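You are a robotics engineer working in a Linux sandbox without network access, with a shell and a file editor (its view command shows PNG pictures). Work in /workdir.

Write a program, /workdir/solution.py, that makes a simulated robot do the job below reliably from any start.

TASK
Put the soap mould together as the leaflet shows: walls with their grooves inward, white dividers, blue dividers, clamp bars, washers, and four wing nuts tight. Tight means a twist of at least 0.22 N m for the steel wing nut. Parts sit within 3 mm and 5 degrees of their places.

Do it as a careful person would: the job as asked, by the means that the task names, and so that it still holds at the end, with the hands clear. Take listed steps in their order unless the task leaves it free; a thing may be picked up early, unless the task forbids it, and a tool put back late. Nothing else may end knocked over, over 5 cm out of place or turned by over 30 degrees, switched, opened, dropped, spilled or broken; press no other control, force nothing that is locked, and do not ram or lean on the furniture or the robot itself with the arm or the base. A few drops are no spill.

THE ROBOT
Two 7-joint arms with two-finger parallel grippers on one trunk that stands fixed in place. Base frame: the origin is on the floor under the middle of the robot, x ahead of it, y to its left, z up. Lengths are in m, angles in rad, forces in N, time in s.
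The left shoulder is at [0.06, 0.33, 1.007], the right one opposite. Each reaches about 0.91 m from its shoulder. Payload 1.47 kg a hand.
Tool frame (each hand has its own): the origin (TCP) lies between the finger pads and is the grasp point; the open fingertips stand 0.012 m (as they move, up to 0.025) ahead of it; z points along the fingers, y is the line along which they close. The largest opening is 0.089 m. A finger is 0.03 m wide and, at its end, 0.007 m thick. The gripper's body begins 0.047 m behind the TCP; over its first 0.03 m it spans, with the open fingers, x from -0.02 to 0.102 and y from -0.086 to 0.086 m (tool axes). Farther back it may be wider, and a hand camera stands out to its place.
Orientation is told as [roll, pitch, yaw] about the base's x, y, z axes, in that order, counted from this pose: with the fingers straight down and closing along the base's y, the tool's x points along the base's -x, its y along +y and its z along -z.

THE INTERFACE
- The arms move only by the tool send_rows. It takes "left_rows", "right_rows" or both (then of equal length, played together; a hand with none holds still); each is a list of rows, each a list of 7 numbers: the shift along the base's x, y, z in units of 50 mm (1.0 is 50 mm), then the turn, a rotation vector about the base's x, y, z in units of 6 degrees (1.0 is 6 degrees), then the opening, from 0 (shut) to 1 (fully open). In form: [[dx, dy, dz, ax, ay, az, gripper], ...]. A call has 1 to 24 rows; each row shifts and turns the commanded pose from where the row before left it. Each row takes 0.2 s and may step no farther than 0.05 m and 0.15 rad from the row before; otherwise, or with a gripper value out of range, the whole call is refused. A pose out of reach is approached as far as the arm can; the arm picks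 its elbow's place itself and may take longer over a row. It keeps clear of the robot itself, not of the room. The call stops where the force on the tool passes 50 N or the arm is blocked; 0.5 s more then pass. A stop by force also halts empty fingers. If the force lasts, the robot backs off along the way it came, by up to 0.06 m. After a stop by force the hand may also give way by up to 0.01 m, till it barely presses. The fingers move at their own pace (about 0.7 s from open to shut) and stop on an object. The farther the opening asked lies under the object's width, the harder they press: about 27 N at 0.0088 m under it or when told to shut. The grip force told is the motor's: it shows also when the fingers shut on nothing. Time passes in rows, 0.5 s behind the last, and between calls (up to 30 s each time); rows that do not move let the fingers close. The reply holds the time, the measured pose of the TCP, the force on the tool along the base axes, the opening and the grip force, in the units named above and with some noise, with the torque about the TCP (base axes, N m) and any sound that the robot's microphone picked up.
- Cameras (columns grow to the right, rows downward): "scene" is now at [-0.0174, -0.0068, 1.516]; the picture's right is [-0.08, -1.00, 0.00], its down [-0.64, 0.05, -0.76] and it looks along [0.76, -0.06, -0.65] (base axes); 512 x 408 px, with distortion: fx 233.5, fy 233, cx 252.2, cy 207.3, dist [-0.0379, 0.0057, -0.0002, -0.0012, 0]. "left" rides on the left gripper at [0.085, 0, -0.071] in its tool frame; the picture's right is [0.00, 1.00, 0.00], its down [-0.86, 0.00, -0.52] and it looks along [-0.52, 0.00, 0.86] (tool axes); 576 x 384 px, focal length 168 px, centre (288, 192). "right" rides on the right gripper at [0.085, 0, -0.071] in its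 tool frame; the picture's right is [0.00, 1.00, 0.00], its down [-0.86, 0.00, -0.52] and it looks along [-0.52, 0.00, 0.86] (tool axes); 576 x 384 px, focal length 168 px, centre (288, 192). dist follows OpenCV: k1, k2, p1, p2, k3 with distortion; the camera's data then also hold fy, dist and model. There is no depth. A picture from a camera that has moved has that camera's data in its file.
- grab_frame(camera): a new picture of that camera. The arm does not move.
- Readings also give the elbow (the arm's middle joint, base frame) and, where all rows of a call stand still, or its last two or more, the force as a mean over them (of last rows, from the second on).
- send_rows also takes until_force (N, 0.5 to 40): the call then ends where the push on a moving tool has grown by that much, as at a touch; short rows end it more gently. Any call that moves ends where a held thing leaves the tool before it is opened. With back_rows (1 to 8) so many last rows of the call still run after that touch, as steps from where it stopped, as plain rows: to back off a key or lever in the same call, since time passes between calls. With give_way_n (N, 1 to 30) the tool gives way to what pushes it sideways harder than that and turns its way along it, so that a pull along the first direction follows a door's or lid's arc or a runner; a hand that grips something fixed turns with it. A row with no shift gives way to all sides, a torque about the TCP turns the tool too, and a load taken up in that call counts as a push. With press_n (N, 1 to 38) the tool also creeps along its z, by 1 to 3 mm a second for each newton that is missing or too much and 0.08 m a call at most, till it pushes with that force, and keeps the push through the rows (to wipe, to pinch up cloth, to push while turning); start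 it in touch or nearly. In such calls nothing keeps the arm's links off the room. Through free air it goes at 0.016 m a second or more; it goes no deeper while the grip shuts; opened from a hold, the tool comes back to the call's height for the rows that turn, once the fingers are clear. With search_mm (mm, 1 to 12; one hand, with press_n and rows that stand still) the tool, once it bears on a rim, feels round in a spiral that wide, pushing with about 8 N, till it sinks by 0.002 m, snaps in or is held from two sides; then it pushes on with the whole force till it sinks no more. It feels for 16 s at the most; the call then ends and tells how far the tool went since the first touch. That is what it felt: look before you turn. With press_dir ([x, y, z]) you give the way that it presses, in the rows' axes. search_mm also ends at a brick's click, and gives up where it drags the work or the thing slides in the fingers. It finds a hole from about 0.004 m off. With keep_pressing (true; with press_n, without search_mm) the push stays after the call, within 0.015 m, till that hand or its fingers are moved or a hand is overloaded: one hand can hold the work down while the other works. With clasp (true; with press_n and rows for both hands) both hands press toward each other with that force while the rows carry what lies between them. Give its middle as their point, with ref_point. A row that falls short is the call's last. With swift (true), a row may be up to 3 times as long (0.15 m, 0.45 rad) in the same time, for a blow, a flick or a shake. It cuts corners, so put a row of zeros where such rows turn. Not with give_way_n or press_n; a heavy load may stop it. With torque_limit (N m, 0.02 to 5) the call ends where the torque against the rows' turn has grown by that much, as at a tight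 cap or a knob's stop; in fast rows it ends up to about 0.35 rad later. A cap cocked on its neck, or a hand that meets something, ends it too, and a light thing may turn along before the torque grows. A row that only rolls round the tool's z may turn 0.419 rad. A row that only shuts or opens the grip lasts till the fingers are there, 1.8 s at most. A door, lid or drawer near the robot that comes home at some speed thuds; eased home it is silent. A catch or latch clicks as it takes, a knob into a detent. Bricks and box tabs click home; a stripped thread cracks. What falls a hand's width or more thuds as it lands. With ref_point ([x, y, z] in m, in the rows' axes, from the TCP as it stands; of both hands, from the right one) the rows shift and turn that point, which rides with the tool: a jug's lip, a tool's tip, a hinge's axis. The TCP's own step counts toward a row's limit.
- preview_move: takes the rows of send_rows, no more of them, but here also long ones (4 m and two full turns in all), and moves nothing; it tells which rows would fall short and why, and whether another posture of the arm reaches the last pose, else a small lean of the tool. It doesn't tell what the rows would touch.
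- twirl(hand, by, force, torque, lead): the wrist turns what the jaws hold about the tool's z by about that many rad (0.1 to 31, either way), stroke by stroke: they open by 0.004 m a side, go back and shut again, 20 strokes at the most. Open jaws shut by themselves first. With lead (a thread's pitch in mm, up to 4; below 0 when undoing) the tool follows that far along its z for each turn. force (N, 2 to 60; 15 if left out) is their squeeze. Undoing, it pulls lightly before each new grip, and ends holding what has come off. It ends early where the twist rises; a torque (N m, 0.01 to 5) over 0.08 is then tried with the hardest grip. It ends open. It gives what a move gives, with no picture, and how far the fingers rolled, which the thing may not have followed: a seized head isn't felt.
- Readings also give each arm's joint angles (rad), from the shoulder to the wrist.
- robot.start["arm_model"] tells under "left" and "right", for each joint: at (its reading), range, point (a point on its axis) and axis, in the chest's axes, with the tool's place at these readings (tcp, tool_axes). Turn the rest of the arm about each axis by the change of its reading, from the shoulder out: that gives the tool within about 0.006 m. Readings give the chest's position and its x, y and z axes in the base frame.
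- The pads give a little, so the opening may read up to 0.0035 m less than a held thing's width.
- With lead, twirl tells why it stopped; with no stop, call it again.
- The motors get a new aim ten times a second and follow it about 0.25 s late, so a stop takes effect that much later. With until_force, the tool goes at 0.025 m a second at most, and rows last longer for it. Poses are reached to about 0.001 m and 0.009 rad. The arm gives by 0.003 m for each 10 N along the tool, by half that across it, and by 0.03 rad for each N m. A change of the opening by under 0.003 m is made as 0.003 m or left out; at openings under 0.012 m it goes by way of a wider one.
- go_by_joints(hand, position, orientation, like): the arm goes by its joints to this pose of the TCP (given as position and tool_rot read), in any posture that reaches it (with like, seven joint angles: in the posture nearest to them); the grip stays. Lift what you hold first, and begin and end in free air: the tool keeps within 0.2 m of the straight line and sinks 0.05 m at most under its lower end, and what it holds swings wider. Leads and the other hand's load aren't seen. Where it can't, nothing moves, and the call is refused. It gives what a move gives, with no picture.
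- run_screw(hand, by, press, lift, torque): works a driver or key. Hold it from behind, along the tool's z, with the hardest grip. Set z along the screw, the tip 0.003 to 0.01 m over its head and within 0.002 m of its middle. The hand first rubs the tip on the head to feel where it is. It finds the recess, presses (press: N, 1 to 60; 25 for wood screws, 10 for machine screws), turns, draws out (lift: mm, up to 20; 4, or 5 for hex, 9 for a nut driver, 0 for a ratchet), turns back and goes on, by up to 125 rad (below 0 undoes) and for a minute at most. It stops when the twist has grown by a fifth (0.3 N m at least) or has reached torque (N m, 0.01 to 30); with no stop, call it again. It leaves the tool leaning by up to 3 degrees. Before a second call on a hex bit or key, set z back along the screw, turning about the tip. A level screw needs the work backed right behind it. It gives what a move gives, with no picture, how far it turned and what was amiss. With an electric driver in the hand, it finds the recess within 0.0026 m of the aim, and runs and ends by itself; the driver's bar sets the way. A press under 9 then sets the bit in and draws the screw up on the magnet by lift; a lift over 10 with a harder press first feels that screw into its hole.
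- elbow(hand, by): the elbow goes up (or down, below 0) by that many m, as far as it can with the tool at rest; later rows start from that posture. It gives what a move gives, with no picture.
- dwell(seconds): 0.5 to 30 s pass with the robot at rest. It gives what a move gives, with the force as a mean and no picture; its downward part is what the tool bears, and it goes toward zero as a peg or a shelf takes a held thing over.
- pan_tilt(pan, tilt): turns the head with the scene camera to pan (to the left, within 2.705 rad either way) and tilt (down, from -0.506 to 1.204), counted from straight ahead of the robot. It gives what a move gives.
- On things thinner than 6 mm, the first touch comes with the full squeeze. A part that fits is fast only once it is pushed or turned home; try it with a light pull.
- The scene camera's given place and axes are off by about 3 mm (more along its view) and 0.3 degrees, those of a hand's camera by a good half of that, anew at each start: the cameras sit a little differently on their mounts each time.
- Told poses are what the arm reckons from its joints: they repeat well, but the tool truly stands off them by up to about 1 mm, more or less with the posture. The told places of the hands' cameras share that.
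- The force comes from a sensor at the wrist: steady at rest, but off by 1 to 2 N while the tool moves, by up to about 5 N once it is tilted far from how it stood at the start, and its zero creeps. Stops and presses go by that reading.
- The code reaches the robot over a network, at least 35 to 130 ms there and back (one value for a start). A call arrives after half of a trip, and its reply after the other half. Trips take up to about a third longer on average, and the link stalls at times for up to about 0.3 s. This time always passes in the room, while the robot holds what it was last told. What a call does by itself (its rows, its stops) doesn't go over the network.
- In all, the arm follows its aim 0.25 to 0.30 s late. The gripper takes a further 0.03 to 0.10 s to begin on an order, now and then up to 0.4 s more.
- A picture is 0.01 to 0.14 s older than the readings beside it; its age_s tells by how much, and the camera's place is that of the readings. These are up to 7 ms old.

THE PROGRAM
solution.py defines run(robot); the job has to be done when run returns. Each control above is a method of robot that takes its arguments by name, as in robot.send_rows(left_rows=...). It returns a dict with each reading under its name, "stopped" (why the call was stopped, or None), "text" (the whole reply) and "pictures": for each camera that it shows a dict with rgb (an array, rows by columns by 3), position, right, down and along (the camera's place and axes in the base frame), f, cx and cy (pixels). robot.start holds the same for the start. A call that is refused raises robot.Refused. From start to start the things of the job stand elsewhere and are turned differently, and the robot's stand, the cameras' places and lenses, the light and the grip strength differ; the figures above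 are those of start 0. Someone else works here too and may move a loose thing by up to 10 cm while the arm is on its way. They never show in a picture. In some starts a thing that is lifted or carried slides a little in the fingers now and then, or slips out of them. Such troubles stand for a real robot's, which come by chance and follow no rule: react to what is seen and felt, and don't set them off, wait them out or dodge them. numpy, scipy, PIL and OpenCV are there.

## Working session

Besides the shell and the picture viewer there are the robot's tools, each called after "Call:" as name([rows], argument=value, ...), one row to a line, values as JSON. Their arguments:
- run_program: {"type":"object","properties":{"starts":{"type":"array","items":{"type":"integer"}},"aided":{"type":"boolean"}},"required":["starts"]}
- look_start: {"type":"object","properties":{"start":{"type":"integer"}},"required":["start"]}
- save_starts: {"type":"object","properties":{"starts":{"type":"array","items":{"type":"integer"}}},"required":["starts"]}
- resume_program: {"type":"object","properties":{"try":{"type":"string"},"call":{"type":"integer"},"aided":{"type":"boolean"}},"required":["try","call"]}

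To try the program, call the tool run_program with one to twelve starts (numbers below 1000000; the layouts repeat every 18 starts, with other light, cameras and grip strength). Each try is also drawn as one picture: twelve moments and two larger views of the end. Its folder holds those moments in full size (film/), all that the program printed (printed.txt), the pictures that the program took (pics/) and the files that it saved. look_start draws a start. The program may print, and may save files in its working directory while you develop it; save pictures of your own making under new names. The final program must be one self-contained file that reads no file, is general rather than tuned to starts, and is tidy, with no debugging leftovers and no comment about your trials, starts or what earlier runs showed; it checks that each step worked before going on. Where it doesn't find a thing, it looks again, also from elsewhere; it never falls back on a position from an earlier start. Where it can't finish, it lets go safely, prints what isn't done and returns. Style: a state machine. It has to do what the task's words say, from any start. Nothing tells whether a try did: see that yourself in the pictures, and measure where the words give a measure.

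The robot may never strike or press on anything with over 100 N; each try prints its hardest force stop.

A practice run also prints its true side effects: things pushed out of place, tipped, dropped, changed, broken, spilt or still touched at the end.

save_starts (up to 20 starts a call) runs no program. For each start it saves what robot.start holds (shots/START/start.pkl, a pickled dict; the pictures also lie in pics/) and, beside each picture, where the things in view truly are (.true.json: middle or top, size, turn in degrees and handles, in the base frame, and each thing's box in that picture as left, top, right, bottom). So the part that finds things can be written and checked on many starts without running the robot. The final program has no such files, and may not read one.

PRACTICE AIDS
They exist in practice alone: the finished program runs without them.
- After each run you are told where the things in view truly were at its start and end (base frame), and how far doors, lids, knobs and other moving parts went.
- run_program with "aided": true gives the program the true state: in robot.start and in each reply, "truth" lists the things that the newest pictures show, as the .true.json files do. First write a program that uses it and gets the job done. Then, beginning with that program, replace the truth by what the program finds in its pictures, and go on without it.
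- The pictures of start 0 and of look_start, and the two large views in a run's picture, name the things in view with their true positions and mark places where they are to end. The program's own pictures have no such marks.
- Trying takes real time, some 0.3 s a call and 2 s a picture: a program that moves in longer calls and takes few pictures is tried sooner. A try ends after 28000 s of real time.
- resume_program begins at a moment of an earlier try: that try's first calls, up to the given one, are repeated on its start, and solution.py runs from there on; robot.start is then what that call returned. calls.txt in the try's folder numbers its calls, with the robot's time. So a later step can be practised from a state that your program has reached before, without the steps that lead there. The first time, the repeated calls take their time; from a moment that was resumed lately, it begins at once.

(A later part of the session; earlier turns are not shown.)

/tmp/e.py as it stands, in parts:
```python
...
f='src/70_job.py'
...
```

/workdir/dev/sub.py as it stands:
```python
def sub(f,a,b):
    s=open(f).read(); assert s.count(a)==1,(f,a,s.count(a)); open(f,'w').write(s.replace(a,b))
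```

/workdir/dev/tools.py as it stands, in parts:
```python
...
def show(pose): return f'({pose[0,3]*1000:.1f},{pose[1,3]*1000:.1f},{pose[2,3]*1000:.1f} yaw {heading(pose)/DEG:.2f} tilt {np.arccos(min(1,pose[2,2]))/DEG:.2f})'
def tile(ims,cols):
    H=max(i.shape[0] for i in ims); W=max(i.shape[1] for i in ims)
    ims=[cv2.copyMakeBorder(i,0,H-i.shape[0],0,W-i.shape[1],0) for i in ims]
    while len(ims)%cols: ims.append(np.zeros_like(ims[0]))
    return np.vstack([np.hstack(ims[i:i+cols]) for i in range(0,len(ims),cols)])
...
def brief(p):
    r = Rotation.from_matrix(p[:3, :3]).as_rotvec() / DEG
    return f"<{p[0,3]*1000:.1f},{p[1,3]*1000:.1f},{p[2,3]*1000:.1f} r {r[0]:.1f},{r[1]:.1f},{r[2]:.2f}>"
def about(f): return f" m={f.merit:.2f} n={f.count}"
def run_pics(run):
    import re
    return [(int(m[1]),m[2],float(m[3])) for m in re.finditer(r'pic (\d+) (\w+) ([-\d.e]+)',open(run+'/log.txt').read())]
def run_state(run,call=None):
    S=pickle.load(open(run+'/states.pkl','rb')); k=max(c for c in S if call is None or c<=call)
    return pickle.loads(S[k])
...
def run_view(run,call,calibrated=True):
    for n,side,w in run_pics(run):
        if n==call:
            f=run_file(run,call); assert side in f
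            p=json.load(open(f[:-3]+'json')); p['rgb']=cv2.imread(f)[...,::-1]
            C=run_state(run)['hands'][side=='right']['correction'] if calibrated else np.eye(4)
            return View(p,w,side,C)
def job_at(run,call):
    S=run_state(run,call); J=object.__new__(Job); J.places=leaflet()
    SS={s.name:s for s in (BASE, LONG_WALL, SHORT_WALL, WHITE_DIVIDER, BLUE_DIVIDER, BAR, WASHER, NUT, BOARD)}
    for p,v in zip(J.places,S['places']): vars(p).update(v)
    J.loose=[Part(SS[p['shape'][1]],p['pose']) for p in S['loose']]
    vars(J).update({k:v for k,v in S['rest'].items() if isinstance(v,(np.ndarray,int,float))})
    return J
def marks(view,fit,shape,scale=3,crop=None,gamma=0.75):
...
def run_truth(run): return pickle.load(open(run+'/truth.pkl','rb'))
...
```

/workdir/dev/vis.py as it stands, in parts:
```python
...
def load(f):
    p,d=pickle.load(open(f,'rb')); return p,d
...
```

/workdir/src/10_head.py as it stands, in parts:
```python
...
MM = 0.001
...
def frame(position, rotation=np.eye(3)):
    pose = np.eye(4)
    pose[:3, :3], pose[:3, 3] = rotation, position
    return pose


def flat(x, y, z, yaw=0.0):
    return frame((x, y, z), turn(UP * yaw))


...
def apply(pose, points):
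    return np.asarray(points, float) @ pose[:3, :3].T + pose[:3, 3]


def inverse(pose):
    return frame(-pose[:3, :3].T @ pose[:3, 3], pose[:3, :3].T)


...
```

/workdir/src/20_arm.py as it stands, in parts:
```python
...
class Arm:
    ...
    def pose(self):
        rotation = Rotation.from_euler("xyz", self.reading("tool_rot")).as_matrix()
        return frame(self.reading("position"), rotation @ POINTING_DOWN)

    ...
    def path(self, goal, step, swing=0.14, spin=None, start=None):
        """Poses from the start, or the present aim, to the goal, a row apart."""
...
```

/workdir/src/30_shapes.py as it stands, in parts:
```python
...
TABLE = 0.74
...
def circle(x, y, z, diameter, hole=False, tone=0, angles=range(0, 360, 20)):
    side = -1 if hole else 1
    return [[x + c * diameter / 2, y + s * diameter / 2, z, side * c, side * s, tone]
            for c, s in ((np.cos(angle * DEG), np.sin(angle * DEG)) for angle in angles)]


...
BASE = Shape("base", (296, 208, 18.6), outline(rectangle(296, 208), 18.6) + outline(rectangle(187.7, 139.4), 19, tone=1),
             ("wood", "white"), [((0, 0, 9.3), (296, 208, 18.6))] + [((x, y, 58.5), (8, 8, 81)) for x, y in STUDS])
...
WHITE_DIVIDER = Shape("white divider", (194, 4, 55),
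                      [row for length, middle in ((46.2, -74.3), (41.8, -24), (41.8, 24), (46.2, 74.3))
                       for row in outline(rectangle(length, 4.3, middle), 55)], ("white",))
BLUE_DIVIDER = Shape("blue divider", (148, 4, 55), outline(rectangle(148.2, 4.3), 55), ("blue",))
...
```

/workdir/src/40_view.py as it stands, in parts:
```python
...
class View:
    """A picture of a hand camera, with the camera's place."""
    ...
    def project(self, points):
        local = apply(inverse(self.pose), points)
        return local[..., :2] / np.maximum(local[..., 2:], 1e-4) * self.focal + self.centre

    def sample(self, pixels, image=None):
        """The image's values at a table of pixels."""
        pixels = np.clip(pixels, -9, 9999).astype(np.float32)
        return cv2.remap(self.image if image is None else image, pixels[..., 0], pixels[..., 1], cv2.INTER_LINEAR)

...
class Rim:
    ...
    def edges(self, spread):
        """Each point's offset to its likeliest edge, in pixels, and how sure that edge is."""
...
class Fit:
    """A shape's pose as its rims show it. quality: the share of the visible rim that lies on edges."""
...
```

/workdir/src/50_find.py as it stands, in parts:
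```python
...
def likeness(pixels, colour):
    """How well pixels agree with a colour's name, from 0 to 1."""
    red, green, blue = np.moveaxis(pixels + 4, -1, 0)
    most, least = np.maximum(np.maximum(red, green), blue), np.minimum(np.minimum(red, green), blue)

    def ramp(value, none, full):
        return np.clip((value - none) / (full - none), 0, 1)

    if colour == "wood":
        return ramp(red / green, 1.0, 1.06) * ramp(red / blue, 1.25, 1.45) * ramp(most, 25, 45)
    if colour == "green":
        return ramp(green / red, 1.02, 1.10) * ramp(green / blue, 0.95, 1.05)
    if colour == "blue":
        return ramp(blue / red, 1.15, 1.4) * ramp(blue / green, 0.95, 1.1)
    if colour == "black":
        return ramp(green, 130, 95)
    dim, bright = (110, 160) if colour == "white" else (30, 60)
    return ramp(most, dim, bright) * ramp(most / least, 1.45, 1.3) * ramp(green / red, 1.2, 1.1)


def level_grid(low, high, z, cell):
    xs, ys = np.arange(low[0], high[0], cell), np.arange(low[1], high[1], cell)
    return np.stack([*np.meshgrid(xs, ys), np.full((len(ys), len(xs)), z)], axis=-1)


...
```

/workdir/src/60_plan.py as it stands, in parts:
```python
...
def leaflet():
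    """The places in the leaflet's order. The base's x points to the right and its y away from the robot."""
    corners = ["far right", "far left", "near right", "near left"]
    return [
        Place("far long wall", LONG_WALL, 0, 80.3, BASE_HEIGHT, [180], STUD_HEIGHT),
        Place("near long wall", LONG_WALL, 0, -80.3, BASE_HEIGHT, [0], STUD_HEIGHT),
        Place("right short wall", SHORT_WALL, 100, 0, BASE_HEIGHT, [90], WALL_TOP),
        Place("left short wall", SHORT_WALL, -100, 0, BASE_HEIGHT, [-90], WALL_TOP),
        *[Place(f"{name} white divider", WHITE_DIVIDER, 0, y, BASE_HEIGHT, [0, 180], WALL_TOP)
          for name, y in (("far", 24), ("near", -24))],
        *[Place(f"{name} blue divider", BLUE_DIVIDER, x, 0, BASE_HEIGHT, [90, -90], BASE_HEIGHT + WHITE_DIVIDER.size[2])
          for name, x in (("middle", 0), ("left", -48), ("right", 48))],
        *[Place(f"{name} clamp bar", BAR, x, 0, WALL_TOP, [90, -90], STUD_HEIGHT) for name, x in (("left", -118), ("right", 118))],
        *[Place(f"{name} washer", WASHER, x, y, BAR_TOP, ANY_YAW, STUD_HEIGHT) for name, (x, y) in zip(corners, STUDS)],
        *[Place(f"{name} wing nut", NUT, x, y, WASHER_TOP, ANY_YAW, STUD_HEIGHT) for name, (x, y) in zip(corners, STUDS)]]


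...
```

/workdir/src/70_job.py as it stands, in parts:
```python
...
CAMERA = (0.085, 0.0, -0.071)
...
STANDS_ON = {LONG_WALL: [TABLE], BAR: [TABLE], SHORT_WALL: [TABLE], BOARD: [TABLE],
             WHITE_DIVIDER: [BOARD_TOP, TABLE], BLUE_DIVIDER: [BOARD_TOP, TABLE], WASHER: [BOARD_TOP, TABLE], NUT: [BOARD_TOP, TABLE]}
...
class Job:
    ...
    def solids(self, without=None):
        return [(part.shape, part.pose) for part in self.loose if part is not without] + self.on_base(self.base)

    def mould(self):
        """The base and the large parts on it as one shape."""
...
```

```bash
cd /workdir && for s in 54 55 56 61 63; do echo == $s; grep -h "TROUBLE" -B6 runs/020_start$s/log.txt | grep "pick \|seen\|TROUBLE\|seated\|mould" | cut -c1-150 | head -14; done; cat > /tmp/a.py <<'E'
exec(open('/workdir/dev/tools.py').read())
ims=[]
for s,c,shape in ((55,179,WHITE_DIVIDER),(55,181,WHITE_DIVIDER),(54,235,BLUE_DIVIDER),(56,218,BLUE_DIVIDER),(56,267,BLUE_DIVIDER),(63,339,BLUE_DIVIDER)):
    run=f'runs/020_start{s}'
    J=job_at(run,c); S=run_state(run,c); part=J.loose[S['rest']['part'][1]]
    v=run_view(run,c); f=Fit([v],shape,part.pose,J.solids(without=part))
    T=run_truth(run)
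    print(s,c,show(part.pose),show(f.pose),about(f),np.round(f.shares,2),[(t['centre'],t['yaw'],t['tilt']) for t in T[c][0] if shape.name[:4] in t['name'] and t['centre'][1]<-0.2])
    ims.append(marks(v,f,shape,2,crop=(160,40,416,330)))
cv2.imwrite('/tmp/o.png',tile(ims,3))
E
python /tmp/a.py
```

```text
== 54
[233 434s]   seated middle blue divider <-0.5,-0.9,0.1 r -0.0,-0.1,-0.15>  m=0.95 n=108
[233 434s] pick blue divider (712.4,-403.8,748.0 160.29) right grip <0.0,0.0,49.0 r 0.0,180.0,0.00> to (531.9,24.6,759.6 179.01) 1.8 0.017
[235 439s]   seen <-2.7,-2.6,0.0 r 0.0,0.0,-0.12>  m=0.35 n=54
[235 439s] TROUBLE the blue divider is not where it was
[375 664s] mould (531.8,-24.4,740.0 -90.84) moved <-0.1,0.3,0.0 r 0.0,0.0,0.06>  m=0.81 n=1214
[375 664s]   seated far left washer <0.6,0.3,2.8 r 0.0,0.0,0.00>  m=0.69 n=70
[375 664s] TROUBLE the far left washer does not sit right
== 55
[177 348s] pick white divider (789.4,-306.8,748.0 144.71) right grip <4.3,0.0,51.2 r -0.0,-170.0,-0.00> to (551.0,-5.4,759.6 -90.66) 13.5 0.017
[179 351s]   seen <0.9,0.2,0.0 r 0.0,0.0,0.14>  m=0.75 n=92
[181 353s]   seen <-0.4,-0.4,0.0 r 0.0,0.0,-0.01>  m=0.24 n=92
[181 353s] TROUBLE the white divider is not where it was
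[205 382s] pick white divider (789.3,-306.4,748.0 144.74) right grip <4.3,0.0,51.2 r -0.0,-170.0,-0.00> to (550.5,-5.7,759.6 -90.61) 13.5 0.017
[207 415s]   seen <0.1,0.1,0.0 r 0.0,0.0,0.18>  m=0.94 n=92
[209 417s]   seen <0.4,-0.4,0.0 r 0.0,0.0,-0.06>  m=0.33 n=92
[209 417s] TROUBLE the white divider is not where it was
[255 511s] pick white divider (766.6,-338.9,748.0 144.83) right grip <2.2,0.0,50.2 r -0.0,-175.0,-0.00> to (502.1,-5.0,759.6 -90.56) 8.2 0.017
[257 515s]   seen <0.7,0.6,0.0 r 0.0,0.0,0.02>  m=0.71 n=92
[259 517s]   seen <-0.5,-1.4,0.0 r 0.0,0.0,0.09>  m=0.43 n=92
[259 517s] TROUBLE the white divider is not where it was
[283 546s] pick white divider (766.1,-338.9,748.0 144.74) right grip <2.2,0.0,50.2 r -0.0,-175.0,-0.00> to (502.5,-5.2,759.6 -90.60) 8.2 0.017
[285 579s]   seen <-0.4,0.1,0.0 r 0.0,0.0,0.12>  m=0.85 n=92
== 56
[214 408s] pick blue divider (732.8,-459.3,748.0 161.77) right grip <0.0,0.0,49.0 r 0.0,180.0,0.00> to (529.1,-27.5,759.6 178.71) 1.4 0.017
[216 411s]   seen <-1.2,-3.0,0.0 r 0.0,0.0,0.11>  m=0.55 n=54
[218 413s]   seen <-3.2,-0.7,0.0 r 0.0,0.0,0.58>  m=0.49 n=54
[218 413s] TROUBLE the blue divider is not where it was
[265 503s]   seated middle blue divider <-0.2,-0.4,0.9 r -0.0,-0.1,-0.19>  m=0.96 n=108
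[265 503s] pick blue divider (746.9,-415.7,748.0 161.77) right grip <0.0,0.0,49.0 r 0.0,180.0,0.00> to (531.1,20.3,759.6 178.78) 1.8 0.017
[267 508s]   seen <1.1,0.3,0.0 r 0.0,0.0,0.26>  m=0.01 n=54
[267 508s] TROUBLE the blue divider is not where it was
[310 589s]   seated left blue divider <-1.7,-0.9,0.5 r 0.0,-0.2,-0.07>  m=0.95 n=108
[310 589s] pick blue divider (748.2,-413.5,748.0 162.18) right grip <0.0,0.0,49.0 r 0.0,180.0,0.00> to (529.2,-75.9,759.6 178.79) 2.0 0.017
[312 594s]   seen <-0.3,1.4,0.0 r 0.0,0.0,0.03>  m=0.01 n=54
[312 594s] TROUBLE the blue divider is not where it was
== 61
[731 1313s]   seen <-0.1,0.3,0.0 r 0.0,0.0,-0.00>  m=0.98 n=41
[737 1325s] mould (526.3,-22.8,740.0 -93.06) moved <0.9,-1.6,0.0 r 0.0,0.0,-0.64>  m=0.48 n=494
[737 1325s] TROUBLE the mould is not where it was
== 63
[63 151s] pick clamp bar (581.9,-50.1,740.0 90.04) right grip <0.0,0.0,28.0 r 180.0,-0.0,0.00> to (500.0,-570.0,740.0 -90.00) 4.3 0.039150000000000004
[65 154s]   seen <0.7,-0.0,0.0 r 0.0,0.0,0.10>  m=0.98 n=96
[67 157s]   seen <1.6,5.5,0.0 r 0.0,0.0,0.21>  m=0.20 n=91
[67 157s] TROUBLE the clamp bar is not where it was
[194 443s] mould (526.6,-10.3,740.0 -91.09) moved <-0.5,-1.0,0.0 r 0.0,0.0,-0.09>  m=0.96 n=105
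[196 447s] TROUBLE the long wall slipped out of the fingers
[337 715s]   seated middle blue divider <0.5,0.5,0.2 r 0.0,-0.0,-0.20>  m=0.95 n=108
[337 715s] pick blue divider (794.3,-409.2,748.0 29.99) right grip <-4.3,0.0,51.2 r 179.3,-0.0,15.69> to (529.4,37.9,759.6 -0.94) 16.7 0.017
[339 720s]   seen <-0.7,1.6,0.0 r 0.0,0.0,0.07>  m=0.41 n=54
[339 720s] TROUBLE the blue divider is not where it was
[365 777s]   seen <-0.8,0.3,0.0 r 0.0,0.0,-0.01>  m=0.92 n=54
[367 779s]   seen <0.5,-0.2,0.0 r 0.0,0.0,0.10>  m=0.91 n=54
[371 786s] TROUBLE the right arm stopped on its way: stopped in row 1 (right hand): the held thing left the tool; the commanded pose is now the measur
55 179 (789.4,-306.8,748.0 yaw 144.71 tilt 0.00) (788.5,-306.5,748.0 yaw 144.85 tilt 0.00)  m=0.75 n=92 [0.6 0.9] [([0.789, -0.307, 0.775], -35.0, 0), ([0.766, -0.339, 0.775], -35.0, 0)]
55 181 (788.5,-306.5,748.0 yaw 144.85 tilt 0.00) (789.1,-306.4,748.0 yaw 144.84 tilt 0.00)  m=0.24 n=92 [0.24 0.25] [([0.789, -0.307, 0.775], -35.0, 0), ([0.766, -0.339, 0.775], -35.0, 0)]
54 235 (712.4,-403.8,748.0 yaw 160.29 tilt 0.00) (715.8,-402.3,748.0 yaw 160.17 tilt 0.00)  m=0.35 n=54 [0.   0.69] [([0.728, -0.363, 0.776], -20.0, 4), ([0.715, -0.4, 0.776], -20.0, 4)]
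56 218 (734.9,-456.9,748.0 yaw 161.88 tilt 0.00) (738.1,-457.2,748.0 yaw 162.45 tilt 0.00)  m=0.49 n=54 [0.43 0.55] [([0.759, -0.379, 0.776], -18.0, 5), ([0.747, -0.417, 0.775], -18.0, 5), ([0.734, -0.455, 0.775], -18.0, 5)]
56 267 (746.9,-415.7,748.0 yaw 161.77 tilt 0.00) (745.8,-415.6,748.0 yaw 162.03 tilt 0.00)  m=0.01 n=54 [0.   0.02] [([0.76, -0.375, 0.775], -18.0, 0), ([0.748, -0.413, 0.775], -18.0, 0)]
63 339 (794.3,-409.2,748.0 yaw 29.99 tilt 0.00) (792.9,-408.2,748.0 yaw 30.06 tilt 0.00)  m=0.41 n=54 [0.43 0.39] [([0.792, -0.406, 0.776], 30.0, 3), ([0.812, -0.441, 0.776], 30.0, 3)]
```

View /tmp/o.png

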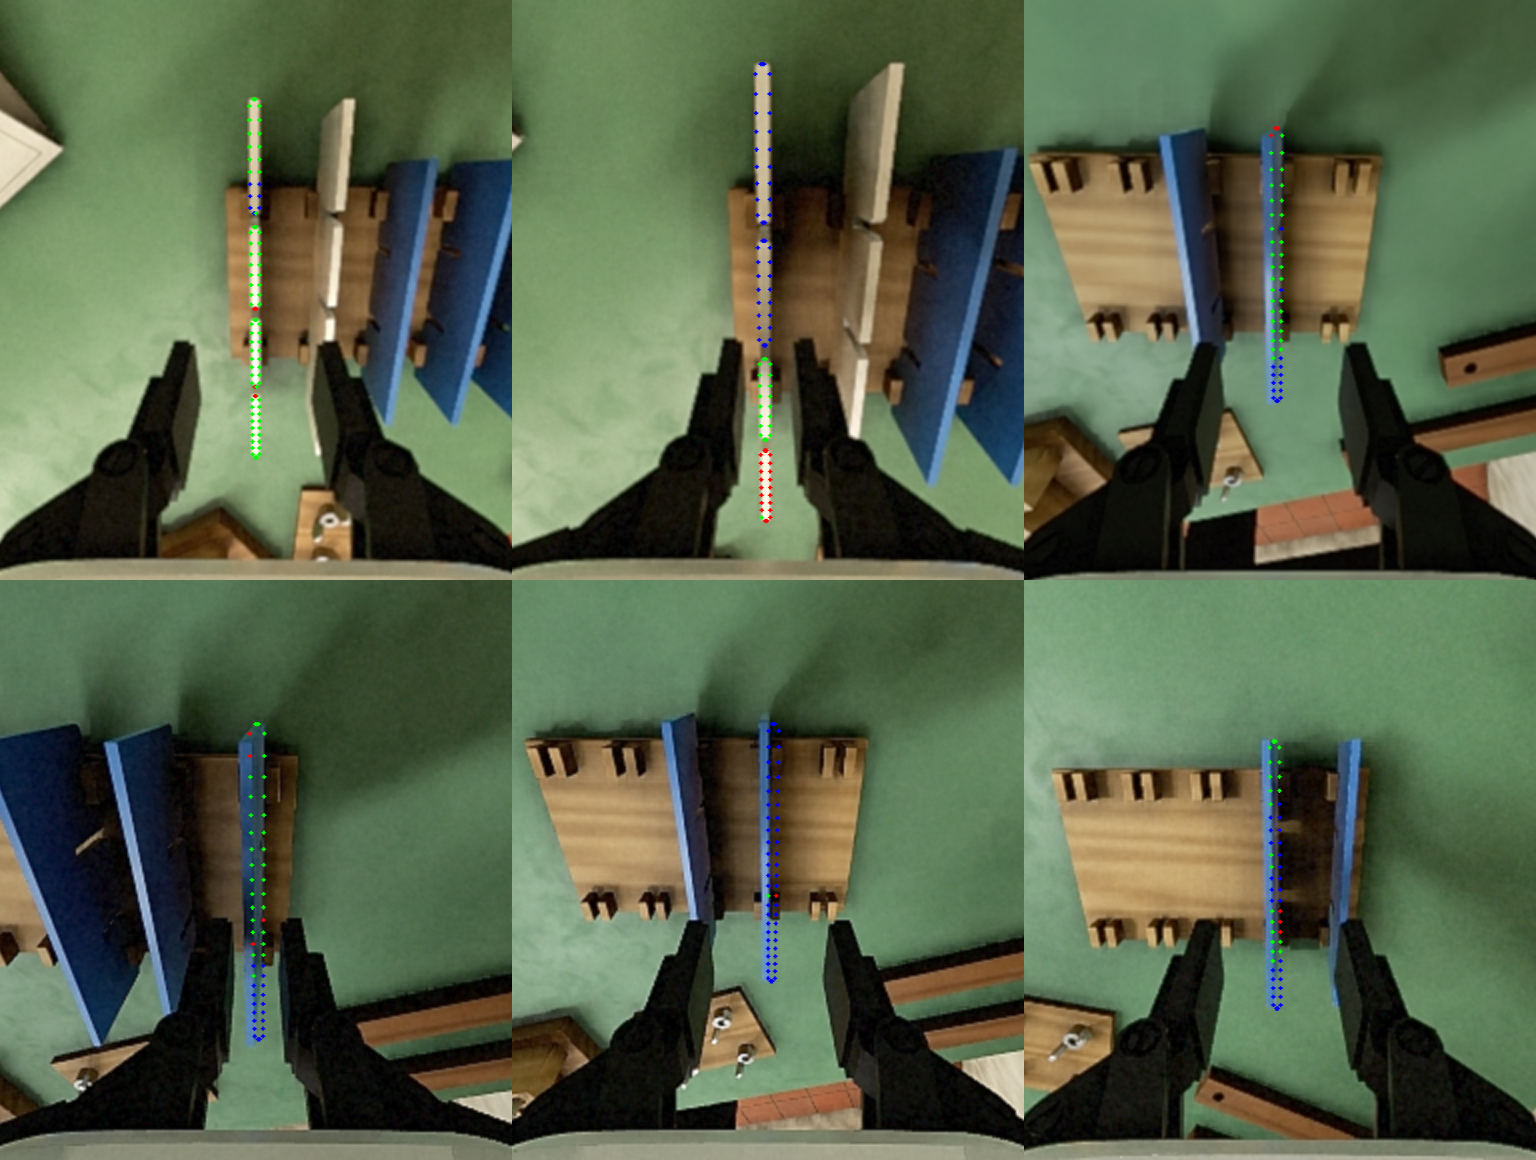

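```bash
cd /workdir && cat > /tmp/col.py <<'E'
exec(open('/workdir/dev/tools.py').read())
import re,collections
D=collections.defaultdict(list); CASES=[]
for run in sorted(glob.glob('runs/01[89]*')+glob.glob('runs/020*')):
    L=open(run+'/log.txt').read().splitlines(); S=pickle.load(open(run+'/states.pkl','rb')); P=run_pics(run)
    files=sorted((f for f in glob.glob(f'{run}/pics/*.png') if not os.path.basename(f).startswith('000')),key=lambda f:int(os.path.basename(f).split('_')[0]))[-len(P):]
    C={s:h['correction'] for s,h in zip(('left','right'),run_state(run)['hands'])}
    keys=sorted(S)
    for i,c in enumerate(keys):
        s=pickle.loads(S[c]); nxt=keys[i+1] if i+1<len(keys) else 1e9
        if s['state'] not in ('pick','insert','return_to_nut','check'): continue
        pics=[(n,side,w,f) for (n,side,w),f in zip(P,files) if c<n<=nxt]
        CASES.append((run,c,s['state'],[(n,side,w,f,C[side]) for n,side,w,f in pics]))
pickle.dump(CASES,open('/tmp/CASES.pkl','wb')); print(collections.Counter(c[2] for c in CASES))
E
python /tmp/col.py
cat > /tmp/h.py <<'E'
exec(open('/workdir/dev/tools.py').read())
import collections
CASES=pickle.load(open('/tmp/CASES.pkl','rb'))
def mk(p):
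    n,side,w,f,C=p; d=json.load(open(f[:-3]+'json')); d['rgb']=cv2.imread(f)[...,::-1]; return View(d,w,side,C)
E
cat > /tmp/a.py <<'E'
exec(open('/tmp/h.py').read())
D=collections.defaultdict(list)
for run,c,state,pics in CASES:
    if state!='pick': continue
    J=job_at(run,c); S=run_state(run,c); part=J.loose[S['rest']['part'][1]]
    if part.shape.small: continue
    for p in pics:
        v=mk(p); f=Fit([v],part.shape,part.pose,J.solids(without=part)); r=f.rims[0]; o,s=r.edges(0.6)
        if np.mean((abs(o)<0.9)&(s>0.25))<0.7: continue
        D[part.shape.name].append(v.sample(v.project(apply(f.pose,(part.shape.points-2*MM*part.shape.outward)[r.index]))[None])[0])
        g=level_grid(part.pose[:2,3]-0.15,part.pose[:2,3]+0.15,TABLE,0.02); px=v.project(g); im=v.sample(px)[v.sample(px,v.clear)>0.99]
        D['green'].append(im[(im[:,1]>im[:,0]*1.0)&(im[:,1]>im[:,2])])
for k,v in D.items():
    a=np.vstack(v)+4; q=[0.2,1,5,50,95,99,99.8]
    print(k,len(a)); print('   r/g',np.percentile(a[:,0]/a[:,1],q),' r/b',np.percentile(a[:,0]/a[:,2],q),' g/b',np.percentile(a[:,1]/a[:,2],q),' max',np.percentile(a.max(1),q).round())
pickle.dump(dict(D),open('/tmp/cols.pkl','wb'))
im=np.zeros((500,700,3),np.uint8)+30
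for k,col in (('green',(0,200,0)),('long wall',(0,200,255)),('short wall',(0,255,255)),('clamp bar',(0,60,200)),('white divider',(255,255,255)),('blue divider',(255,100,0))):
    a=np.vstack(D[k])+4; x=np.log(a[:,0]/a[:,2]); y=np.log(a[:,1]**2/a[:,0]/a[:,2])/2
    im[np.clip(np.int32(300-y*500),0,499),np.clip(np.int32(350+x*200),0,699)]=col
for t in np.arange(-1.5,1.6,0.5): cv2.line(im,(int(350+t*200),490),(int(350+t*200),499),(200,200,200))
for t in np.arange(-.3,.6,0.1): cv2.line(im,(0,int(300-t*500)),(9,int(300-t*500)),(200,200,200))
cv2.circle(im,(350,300),3,(255,0,255))
cv2.imwrite('/tmp/o.png',cv2.resize(im,None,fx=1.5,fy=1.5,interpolation=0))
E
python /tmp/a.py
```

```text
Counter({'pick': 427, 'insert': 337, 'check': 279, 'return_to_nut': 64})
long wall 16028
   r/g [1.04 1.11 1.17 1.3  1.47 1.56 1.63]  r/b [1.55 1.65 1.82 2.32 3.18 3.83 4.38]  g/b [1.4  1.45 1.55 1.78 2.16 2.5  2.75]  max [ 66.  76. 115. 181. 229. 248. 258.]
green 70017
   r/g [0.59 0.63 0.66 0.72 0.84 0.96 1.  ]  r/b [0.78 0.91 0.96 1.1  1.4  1.68 2.05]  g/b [1.04 1.18 1.29 1.53 1.9  2.23 2.58]  max [  8.  17.  46. 115. 170. 194. 221.]
clamp bar 15736
   r/g [1.06 1.11 1.27 1.57 1.89 1.98 2.05]  r/b [1.52 1.61 1.82 2.81 5.16 5.96 6.6 ]  g/b [1.28 1.32 1.4  1.81 2.78 3.09 3.41]  max [ 37.  42.  51. 100. 146. 157. 165.]
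short wall 5917
   r/g [1.07 1.1  1.18 1.33 1.51 1.59 1.67]  r/b [1.66 1.72 1.88 2.39 3.52 4.41 5.45]  g/b [1.49 1.52 1.58 1.81 2.34 2.84 3.36]  max [ 52.  62.  88. 170. 224. 241. 257.]
white divider 8832
   r/g [0.93 0.95 0.98 1.02 1.11 1.14 1.16]  r/b [0.97 0.99 1.02 1.12 1.45 1.54 1.59]  g/b [1.   1.01 1.03 1.1  1.3  1.36 1.39]  max [ 71.  87. 133. 222. 258. 259. 259.]
blue divider 6318
   r/g [0.38 0.42 0.46 0.58 0.7  0.85 0.96]  r/b [0.21 0.24 0.27 0.38 0.55 0.75 0.91]  g/b [0.53 0.55 0.58 0.65 0.82 1.   1.29]  max [ 28.  37.  57. 147. 193. 204. 211.]
```

View /tmp/o.png

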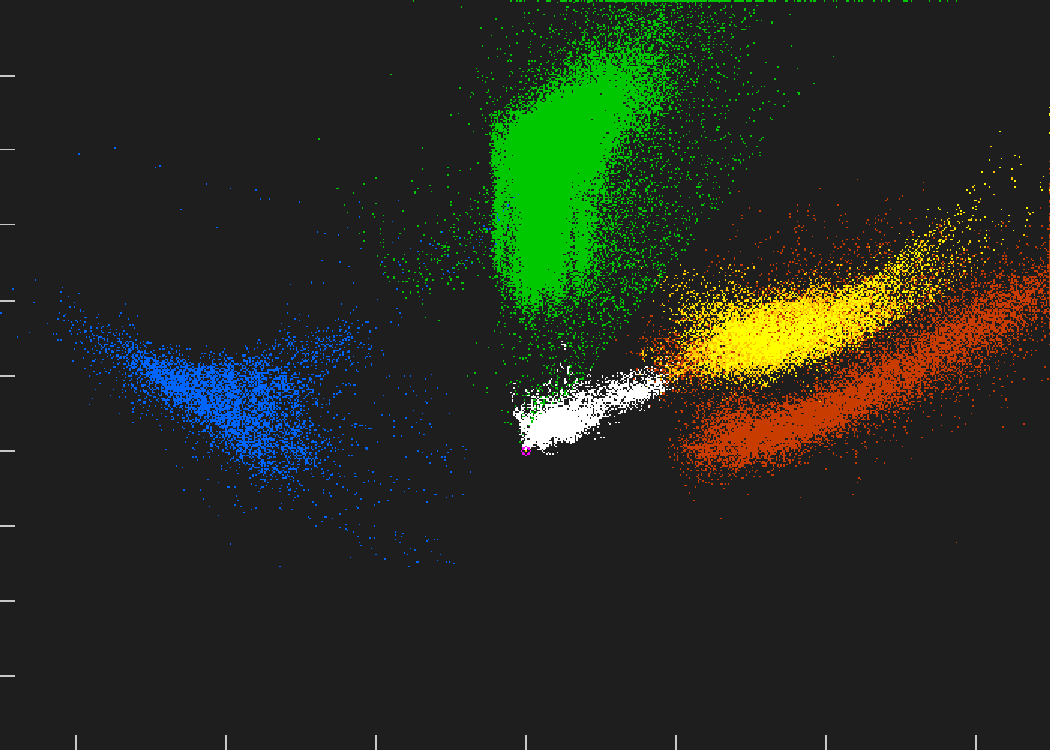

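```bash
cd /workdir && cat > /tmp/e.py <<'E'
exec(open('dev/sub.py').read())
f='src/50_find.py'
sub(f,'''ramp(red / blue, 1.25, 1.45) * ramp(most, 25, 45)''','''ramp(red / blue, 1.35, 1.6) * ramp(most, 20, 40)''')
sub(f,'''    dim, bright = (110, 160) if colour == "white" else (30, 60)
    return ramp(most, dim, bright) * ramp(most / least, 1.45, 1.3) * ramp(green / red, 1.2, 1.1)
''','''    if colour == "white":
        return ramp(most, 35, 75) * ramp(red / blue, 1.8, 1.5) * ramp(red / blue, 0.8, 0.9) * ramp(green / red, 1.2, 1.1)
    return ramp(most, 30, 60) * ramp(most / least, 1.45, 1.3) * ramp(green / red, 1.2, 1.1)      # steel
''')
E
python /tmp/e.py
cat > /tmp/reg.py <<'E'
exec(open('/tmp/h.py').read())
R=collections.defaultdict(list)
for run,c,state,pics in CASES:
    J=job_at(run,c); S=run_state(run,c)
    if state=='pick':
        part=J.loose[S['rest']['part'][1]]; pose=part.pose
        if part.shape.small: continue
        for i,p in enumerate(pics):
            v=mk(p); fits=[Fit([v],part.shape,pose@flat(0,y*MM,0),J.solids(without=part)) for y in (0,3,-3,6,-6)]
            f=max(fits,key=lambda f:f.merit)
            R[part.shape.name].append((round(f.merit,2),round(fits[0].merit,2),run[5:],p[0],i,brief(inverse(fits[0].pose)@f.pose))); pose=f.pose
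    elif state=='insert' and pics:
        v=mk(pics[0]); shape=[s for s in STANDS_ON if s.name==S['rest']['part'][1]['shape'][1]][0]
        cam=frame(CAMERA,np.array([[0,1,0],[-0.857,0,-0.515],[-0.515,0,0.857]]).T)
        f=Fit([v],J.mould(),J.base,J.solids()+[(shape,v.told@inverse(cam)@J.held)])
        R['mould'].append((round(f.merit,2),np.round(f.shares,2).tolist(),run[5:],pics[0][0],shape.name))
for k,v in R.items():
    v.sort(); print(k,len(v),np.percentile([x[0] for x in v],[5,25,50]))
    for x in v[:9]: print('   ',x)
    if k!='mould': print('  gains',[x for x in v if x[0]-x[1]>0.15])
E
time python /tmp/reg.py
```

```text
long wall 112 [0.81 0.91 0.94]
    (np.float64(0.69), np.float64(0.66), '019_start52', 111, 1, '<0.0,-0.0,0.0 r 0.0,0.0,-0.00>')
    (np.float64(0.72), np.float64(0.62), '019_start52', 54, 1, '<-0.6,0.0,0.0 r 0.0,0.0,-0.00>')
    (np.float64(0.72), np.float64(0.72), '019_start52', 130, 1, '<0.0,0.0,0.0 r 0.0,0.0,-0.00>')
    (np.float64(0.73), np.float64(0.72), '020_start64', 166, 1, '<-1.0,0.0,0.0 r 0.0,0.0,0.01>')
    (np.float64(0.77), np.float64(0.73), '020_start64', 54, 1, '<-0.7,0.0,0.0 r 0.0,0.0,-0.01>')
    (np.float64(0.8), np.float64(0.79), '020_start64', 185, 1, '<0.0,-0.0,0.0 r 0.0,0.0,0.00>')
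    (np.float64(0.81), np.float64(0.81), '019_start52', 52, 0, '<0.0,0.0,0.0 r 0.0,0.0,0.00>')
    (np.float64(0.82), np.float64(0.78), '020_start65', 54, 1, '<-0.1,-0.0,0.0 r 0.0,0.0,-0.00>')
    (np.float64(0.83), np.float64(0.81), '019_start52', 109, 0, '<-0.0,0.0,0.0 r 0.0,0.0,0.02>')
  gains []
clamp bar 174 [0.65 0.82 0.9 ]
    (np.float64(0.0), np.float64(0.0), '018_start46', 67, 1, '<0.0,0.0,0.0 r 0.0,0.0,0.00>')
    (np.float64(0.0), np.float64(0.0), '019_start49', 366, 1, '<0.0,0.0,0.0 r 0.0,0.0,0.00>')
    (np.float64(0.01), np.float64(0.0), '019_start48', 55, 1, '<-0.5,6.9,0.0 r 0.0,0.0,1.38>')
    (np.float64(0.01), np.float64(0.01), '020_start64', 81, 1, '<0.0,0.0,0.0 r 0.0,0.0,0.00>')
    (np.float64(0.18), np.float64(0.08), '018_start45', 335, 1, '<0.0,3.5,0.0 r 0.0,0.0,-1.55>')
    (np.float64(0.19), np.float64(0.0), '020_start60', 81, 1, '<1.1,5.1,0.0 r 0.0,0.0,-1.13>')
    (np.float64(0.22), np.float64(0.2), '020_start63', 67, 1, '<-0.1,0.3,0.0 r 0.0,0.0,-0.26>')
    (np.float64(0.55), np.float64(0.55), '020_start56', 380, 1, '<0.0,0.0,0.0 r 0.0,0.0,0.00>')
    (np.float64(0.64), np.float64(0.63), '020_start60', 67, 1, '<-0.0,0.0,0.0 r 0.0,0.0,-0.01>')
  gains [(np.float64(0.19), np.float64(0.0), '020_start60', 81, 1, '<1.1,5.1,0.0 r 0.0,0.0,-1.13>')]
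mould 334 [0.77 0.84 0.89]
    (np.float64(0.54), [0.59, 0.5], '019_start52', 174, 'short wall')
    (np.float64(0.55), [0.85, 0.25], '020_start61', 737, 'wing nut')
    (np.float64(0.69), [0.77, 0.61], '019_start52', 342, 'washer')
    (np.float64(0.7), [0.51, 0.89], '020_start61', 387, 'washer')
    (np.float64(0.72), [0.73, 0.71], '018_start45', 258, 'blue divider')
    (np.float64(0.73), [0.67, 0.79], '019_start49', 596, 'wing nut')
    (np.float64(0.74), [0.61, 0.87], '020_start64', 442, 'washer')
    (np.float64(0.74), [0.66, 0.82], '019_start51', 399, 'wing nut')
    (np.float64(0.74), [0.9, 0.58], '019_start53', 177, 'white divider')
short wall 80 [0.81 0.87 0.91]
    (np.float64(0.68), np.float64(0.68), '019_start52', 169, 1, '<0.0,0.0,0.0 r 0.0,0.0,0.00>')
    (np.float64(0.69), np.float64(0.61), '019_start49', 234, 1, '<0.0,-0.0,0.0 r 0.0,0.0,-0.01>')
    (np.float64(0.77), np.float64(0.77), '019_start53', 133, 1, '<0.0,0.0,0.0 r 0.0,0.0,0.00>')
    (np.float64(0.77), np.float64(0.77), '020_start64', 230, 1, '<0.0,0.0,0.0 r 0.0,0.0,0.00>')
    (np.float64(0.81), np.float64(0.81), '019_start50', 134, 1, '<0.0,0.0,0.0 r 0.0,0.0,0.00>')
    (np.float64(0.81), np.float64(0.81), '019_start52', 147, 0, '<0.0,0.0,0.0 r 0.0,0.0,0.00>')
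    (np.float64(0.82), np.float64(0.82), '019_start51', 148, 1, '<0.0,0.0,0.0 r 0.0,0.0,0.00>')
    (np.float64(0.82), np.float64(0.82), '020_start57', 132, 1, '<0.0,0.0,0.0 r 0.0,0.0,0.00>')
    (np.float64(0.82), np.float64(0.82), '020_start64', 204, 1, '<0.0,0.0,0.0 r 0.0,0.0,0.01>')
  gains []
white divider 99 [0.71 0.79 0.85]
    (np.float64(0.6), np.float64(0.6), '018_start44', 190, 1, '<0.0,0.0,0.0 r 0.0,0.0,0.00>')
    (np.float64(0.66), np.float64(0.66), '020_start55', 181, 1, '<0.0,0.0,0.0 r 0.0,0.0,0.00>')
    (np.float64(0.67), np.float64(0.67), '020_start61', 179, 1, '<0.0,0.0,0.0 r 0.0,0.0,0.00>')
    (np.float64(0.7), np.float64(0.7), '020_start58', 219, 1, '<0.0,0.0,0.0 r 0.0,0.0,0.00>')
    (np.float64(0.71), np.float64(0.71), '020_start55', 259, 1, '<0.0,0.0,0.0 r 0.0,0.0,0.00>')
    (np.float64(0.71), np.float64(0.71), '020_start55', 437, 1, '<0.0,0.0,0.0 r 0.0,0.0,0.00>')
    (np.float64(0.71), np.float64(0.71), '020_start62', 225, 1, '<0.0,0.0,0.0 r 0.0,0.0,0.00>')
    (np.float64(0.73), np.float64(0.73), '019_start48', 276, 1, '<0.0,0.0,0.0 r 0.0,0.0,0.00>')
    (np.float64(0.73), np.float64(0.73), '020_start56', 180, 1, '<0.0,0.0,0.0 r 0.0,0.0,0.00>')
  gains [(np.float64(0.91), np.float64(0.35), '018_start45', 205, 0, '<-0.7,4.3,0.0 r 0.0,0.0,-0.13>'), (np.float64(0.97), np.float64(0.69), '020_start56', 196, 0, '<0.0,-0.9,0.0 r 0.0,0.0,-0.71>')]
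blue divider 124 [0.82 0.91 0.92]
    (np.float64(0.69), np.float64(0.69), '018_start47', 262, 0, '<0.0,0.0,0.0 r 0.0,0.0,0.00>')
    (np.float64(0.69), np.float64(0.69), '020_start64', 289, 1, '<0.0,0.0,0.0 r 0.0,0.0,0.00>')
    (np.float64(0.7), np.float64(0.7), '019_start51', 260, 1, '<0.0,0.0,0.0 r 0.0,0.0,0.00>')
    (np.float64(0.7), np.float64(0.7), '020_start60', 277, 0, '<0.0,0.0,0.0 r 0.0,0.0,0.00>')
    (np.float64(0.74), np.float64(0.74), '020_start54', 267, 1, '<0.0,0.0,0.0 r 0.0,0.0,0.00>')
    (np.float64(0.78), np.float64(0.78), '020_start60', 297, 0, '<0.0,0.0,0.0 r 0.0,0.0,0.00>')
    (np.float64(0.82), np.float64(0.82), '020_start56', 218, 1, '<0.0,0.0,0.0 r 0.0,0.0,0.00>')
    (np.float64(0.83), np.float64(0.83), '020_start56', 250, 1, '<0.0,0.0,0.0 r 0.0,0.0,0.00>')
    (np.float64(0.85), np.float64(0.85), '019_start49', 347, 1, '<0.0,0.0,0.0 r 0.0,0.0,0.00>')
  gains [(np.float64(0.91), np.float64(0.41), '020_start63', 339, 0, '<0.7,4.0,0.0 r 0.0,0.0,-0.16>'), (np.float64(0.92), np.float64(0.01), '018_start45', 269, 0, '<-0.9,4.9,0.0 r 0.0,0.0,-0.44>'), (np.float64(0.92), np.float64(0.01), '020_start56', 267, 0, '<-0.6,-4.1,0.0 r 0.0,0.0,0.01>'), (np.float64(0.92), np.float64(0.01), '020_start56', 312, 0, '<1.4,-4.1,0.0 r 0.0,0.0,0.13>'), (np.float64(0.92), np.float64(0.35), '020_start54', 235, 0, '<2.7,-4.0,0.0 r 0.0,0.0,-0.07>'), (np.float64(0.92), np.float64(0.49), '020_start57', 343, 0, '<2.4,-4.0,0.0 r 0.0,0.0,-0.18>'), (np.float64(0.92), np.float64(0.55), '020_start56', 216, 0, '<2.1,-4.2,0.0 r 0.0,0.0,0.11>'), (np.float64(0.92), np.float64(0.57), '019_start50', 226, 0, '<-1.3,3.9,0.0 r 0.0,0.0,-0.25>'), (np.float64(0.92), np.float64(0.68), '019_start53', 225, 0, '<-2.6,0.0,0.0 r 0.0,0.0,-0.01>')]
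real	1m21.978s
user	2m10.025s
sys	0m0.696s
```

```bash
cd /workdir && cat > /tmp/a.py <<'E'
exec(open('/tmp/h.py').read())
ims=[]
for run,c,state,pics in CASES:
    if state=='insert' and pics and (run[5:],pics[0][0]) in (('019_start52',174),('020_start61',737),('020_start61',387),('019_start52',342)):
        J=job_at(run,c); S=run_state(run,c)
        v=mk(pics[0]); shape=[s for s in STANDS_ON if s.name==S['rest']['part'][1]['shape'][1]][0]
        cam=frame(CAMERA,np.array([[0,1,0],[-0.857,0,-0.515],[-0.515,0,0.857]]).T)
        f=Fit([v],J.mould(),J.base,J.solids()+[(shape,v.told@inverse(cam)@J.held)])
        print(run,show(f.pose),[(t['centre'],t['yaw'],t['tilt']) for t in run_truth(run)[pics[0][0]][0] if 'base' in t['name']])
        ims.append(marks(v,f,BASE,2,crop=(70,0,506,330)))
cv2.imwrite('/tmp/o.png',tile(ims,2))
E
python /tmp/a.py; grep " mould " runs/020_start61/log.txt | tail -22 | cut -c1-120
```

```text
runs/019_start52 (523.6,0.9,740.0 yaw -90.44 tilt 0.00) [([0.525, 0.001, 0.789], -90.0, 0)]
runs/019_start52 (524.3,1.5,740.0 yaw -90.54 tilt 0.00) [([0.525, 0.001, 0.789], -90.0, 0)]
runs/020_start61 (530.9,-18.0,740.0 yaw -91.52 tilt 0.00) [([0.532, -0.016, 0.789], -91.0, 0)]
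runs/020_start61 (526.3,-22.8,740.0 yaw -93.06 tilt 0.00) [([0.528, -0.021, 0.789], -93.0, 0)]
[342 610s] mould (530.9,-17.6,740.0 -91.53) moved <0.3,-0.2,0.0 r 0.0,0.0,0.16>  m=0.92 n=565
[351 621s] mould (531.6,-17.7,740.0 -91.61) moved <0.1,0.6,0.0 r 0.0,0.0,-0.08>  m=0.86 n=1212
[360 637s] mould (530.7,-17.9,740.0 -91.62) moved <0.1,-0.9,0.0 r 0.0,0.0,-0.01>  m=0.92 n=507
[378 658s] mould (530.8,-18.2,740.0 -91.55) moved <0.3,0.1,0.0 r 0.0,0.0,0.07>  m=0.81 n=1250
[387 672s] mould (530.9,-18.0,740.0 -91.52) moved <-0.2,0.1,0.0 r 0.0,0.0,0.03>  m=0.69 n=340
[396 683s] mould (530.8,-17.7,740.0 -91.60) moved <-0.3,-0.1,0.0 r 0.0,0.0,-0.07>  m=0.83 n=1222
[407 702s] mould (529.4,-16.9,740.0 -91.50) moved <-0.7,-1.4,0.0 r 0.0,0.0,0.10>  m=0.89 n=299
[521 913s] mould (528.3,-19.2,740.0 -92.22) moved <2.3,-1.1,0.0 r 0.0,0.0,-0.72>  m=0.91 n=601
[626 1110s] mould (527.9,-22.0,740.0 -92.42) moved <2.8,-0.2,0.0 r 0.0,0.0,-0.20>  m=0.91 n=604
[737 1325s] mould (526.3,-22.8,740.0 -93.06) moved <0.9,-1.6,0.0 r 0.0,0.0,-0.64>  m=0.48 n=494
[737 1325s] TROUBLE the mould is not where it was
[767 1368s] mould (526.8,-22.6,740.0 -93.12) moved <-0.1,1.0,0.0 r 0.0,0.0,0.14>  m=0.84 n=1929
[767 1368s] mould (525.8,-22.6,740.0 -93.26) moved <0.1,-1.0,0.0 r 0.0,0.0,-0.14>  m=0.84 n=1993
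[777 1394s] mould (526.5,-23.7,740.0 -93.31) moved <1.1,0.3,0.0 r 0.0,0.0,-0.12>  m=0.84 n=486
[872 1570s] mould (524.6,-22.6,740.0 -92.99) moved <-0.9,-2.0,0.0 r 0.0,0.0,0.32>  m=0.91 n=484
[883 1584s] mould (524.0,-23.4,740.0 -92.95) moved <0.8,-0.5,0.0 r 0.0,0.0,0.04>  m=0.83 n=366
[894 1598s] mould (524.3,-22.7,740.0 -92.99) moved <-0.7,0.3,0.0 r 0.0,0.0,-0.04>  m=0.87 n=488
[905 1612s] mould (523.7,-24.3,740.0 -93.12) moved <1.6,-0.6,0.0 r 0.0,0.0,-0.13>  m=0.82 n=411
[919 1633s] mould (524.4,-23.3,740.0 -93.21) moved <-1.0,0.7,0.0 r 0.0,0.0,-0.09>  m=0.87 n=695
[922 1638s] mould (524.3,-23.9,740.0 -93.17) moved <0.6,-0.1,0.0 r 0.0,0.0,0.04>  m=0.84 n=631
[923 1638s] mould (523.2,-23.5,740.0 -93.37) moved <-0.4,-1.1,0.0 r 0.0,0.0,-0.20>  m=0.85 n=617
[933 1663s] mould (757.2,-49.1,740.0 -91.86) moved <0.3,-0.7,0.0 r 0.0,0.0,-0.25>  m=0.88 n=676
```

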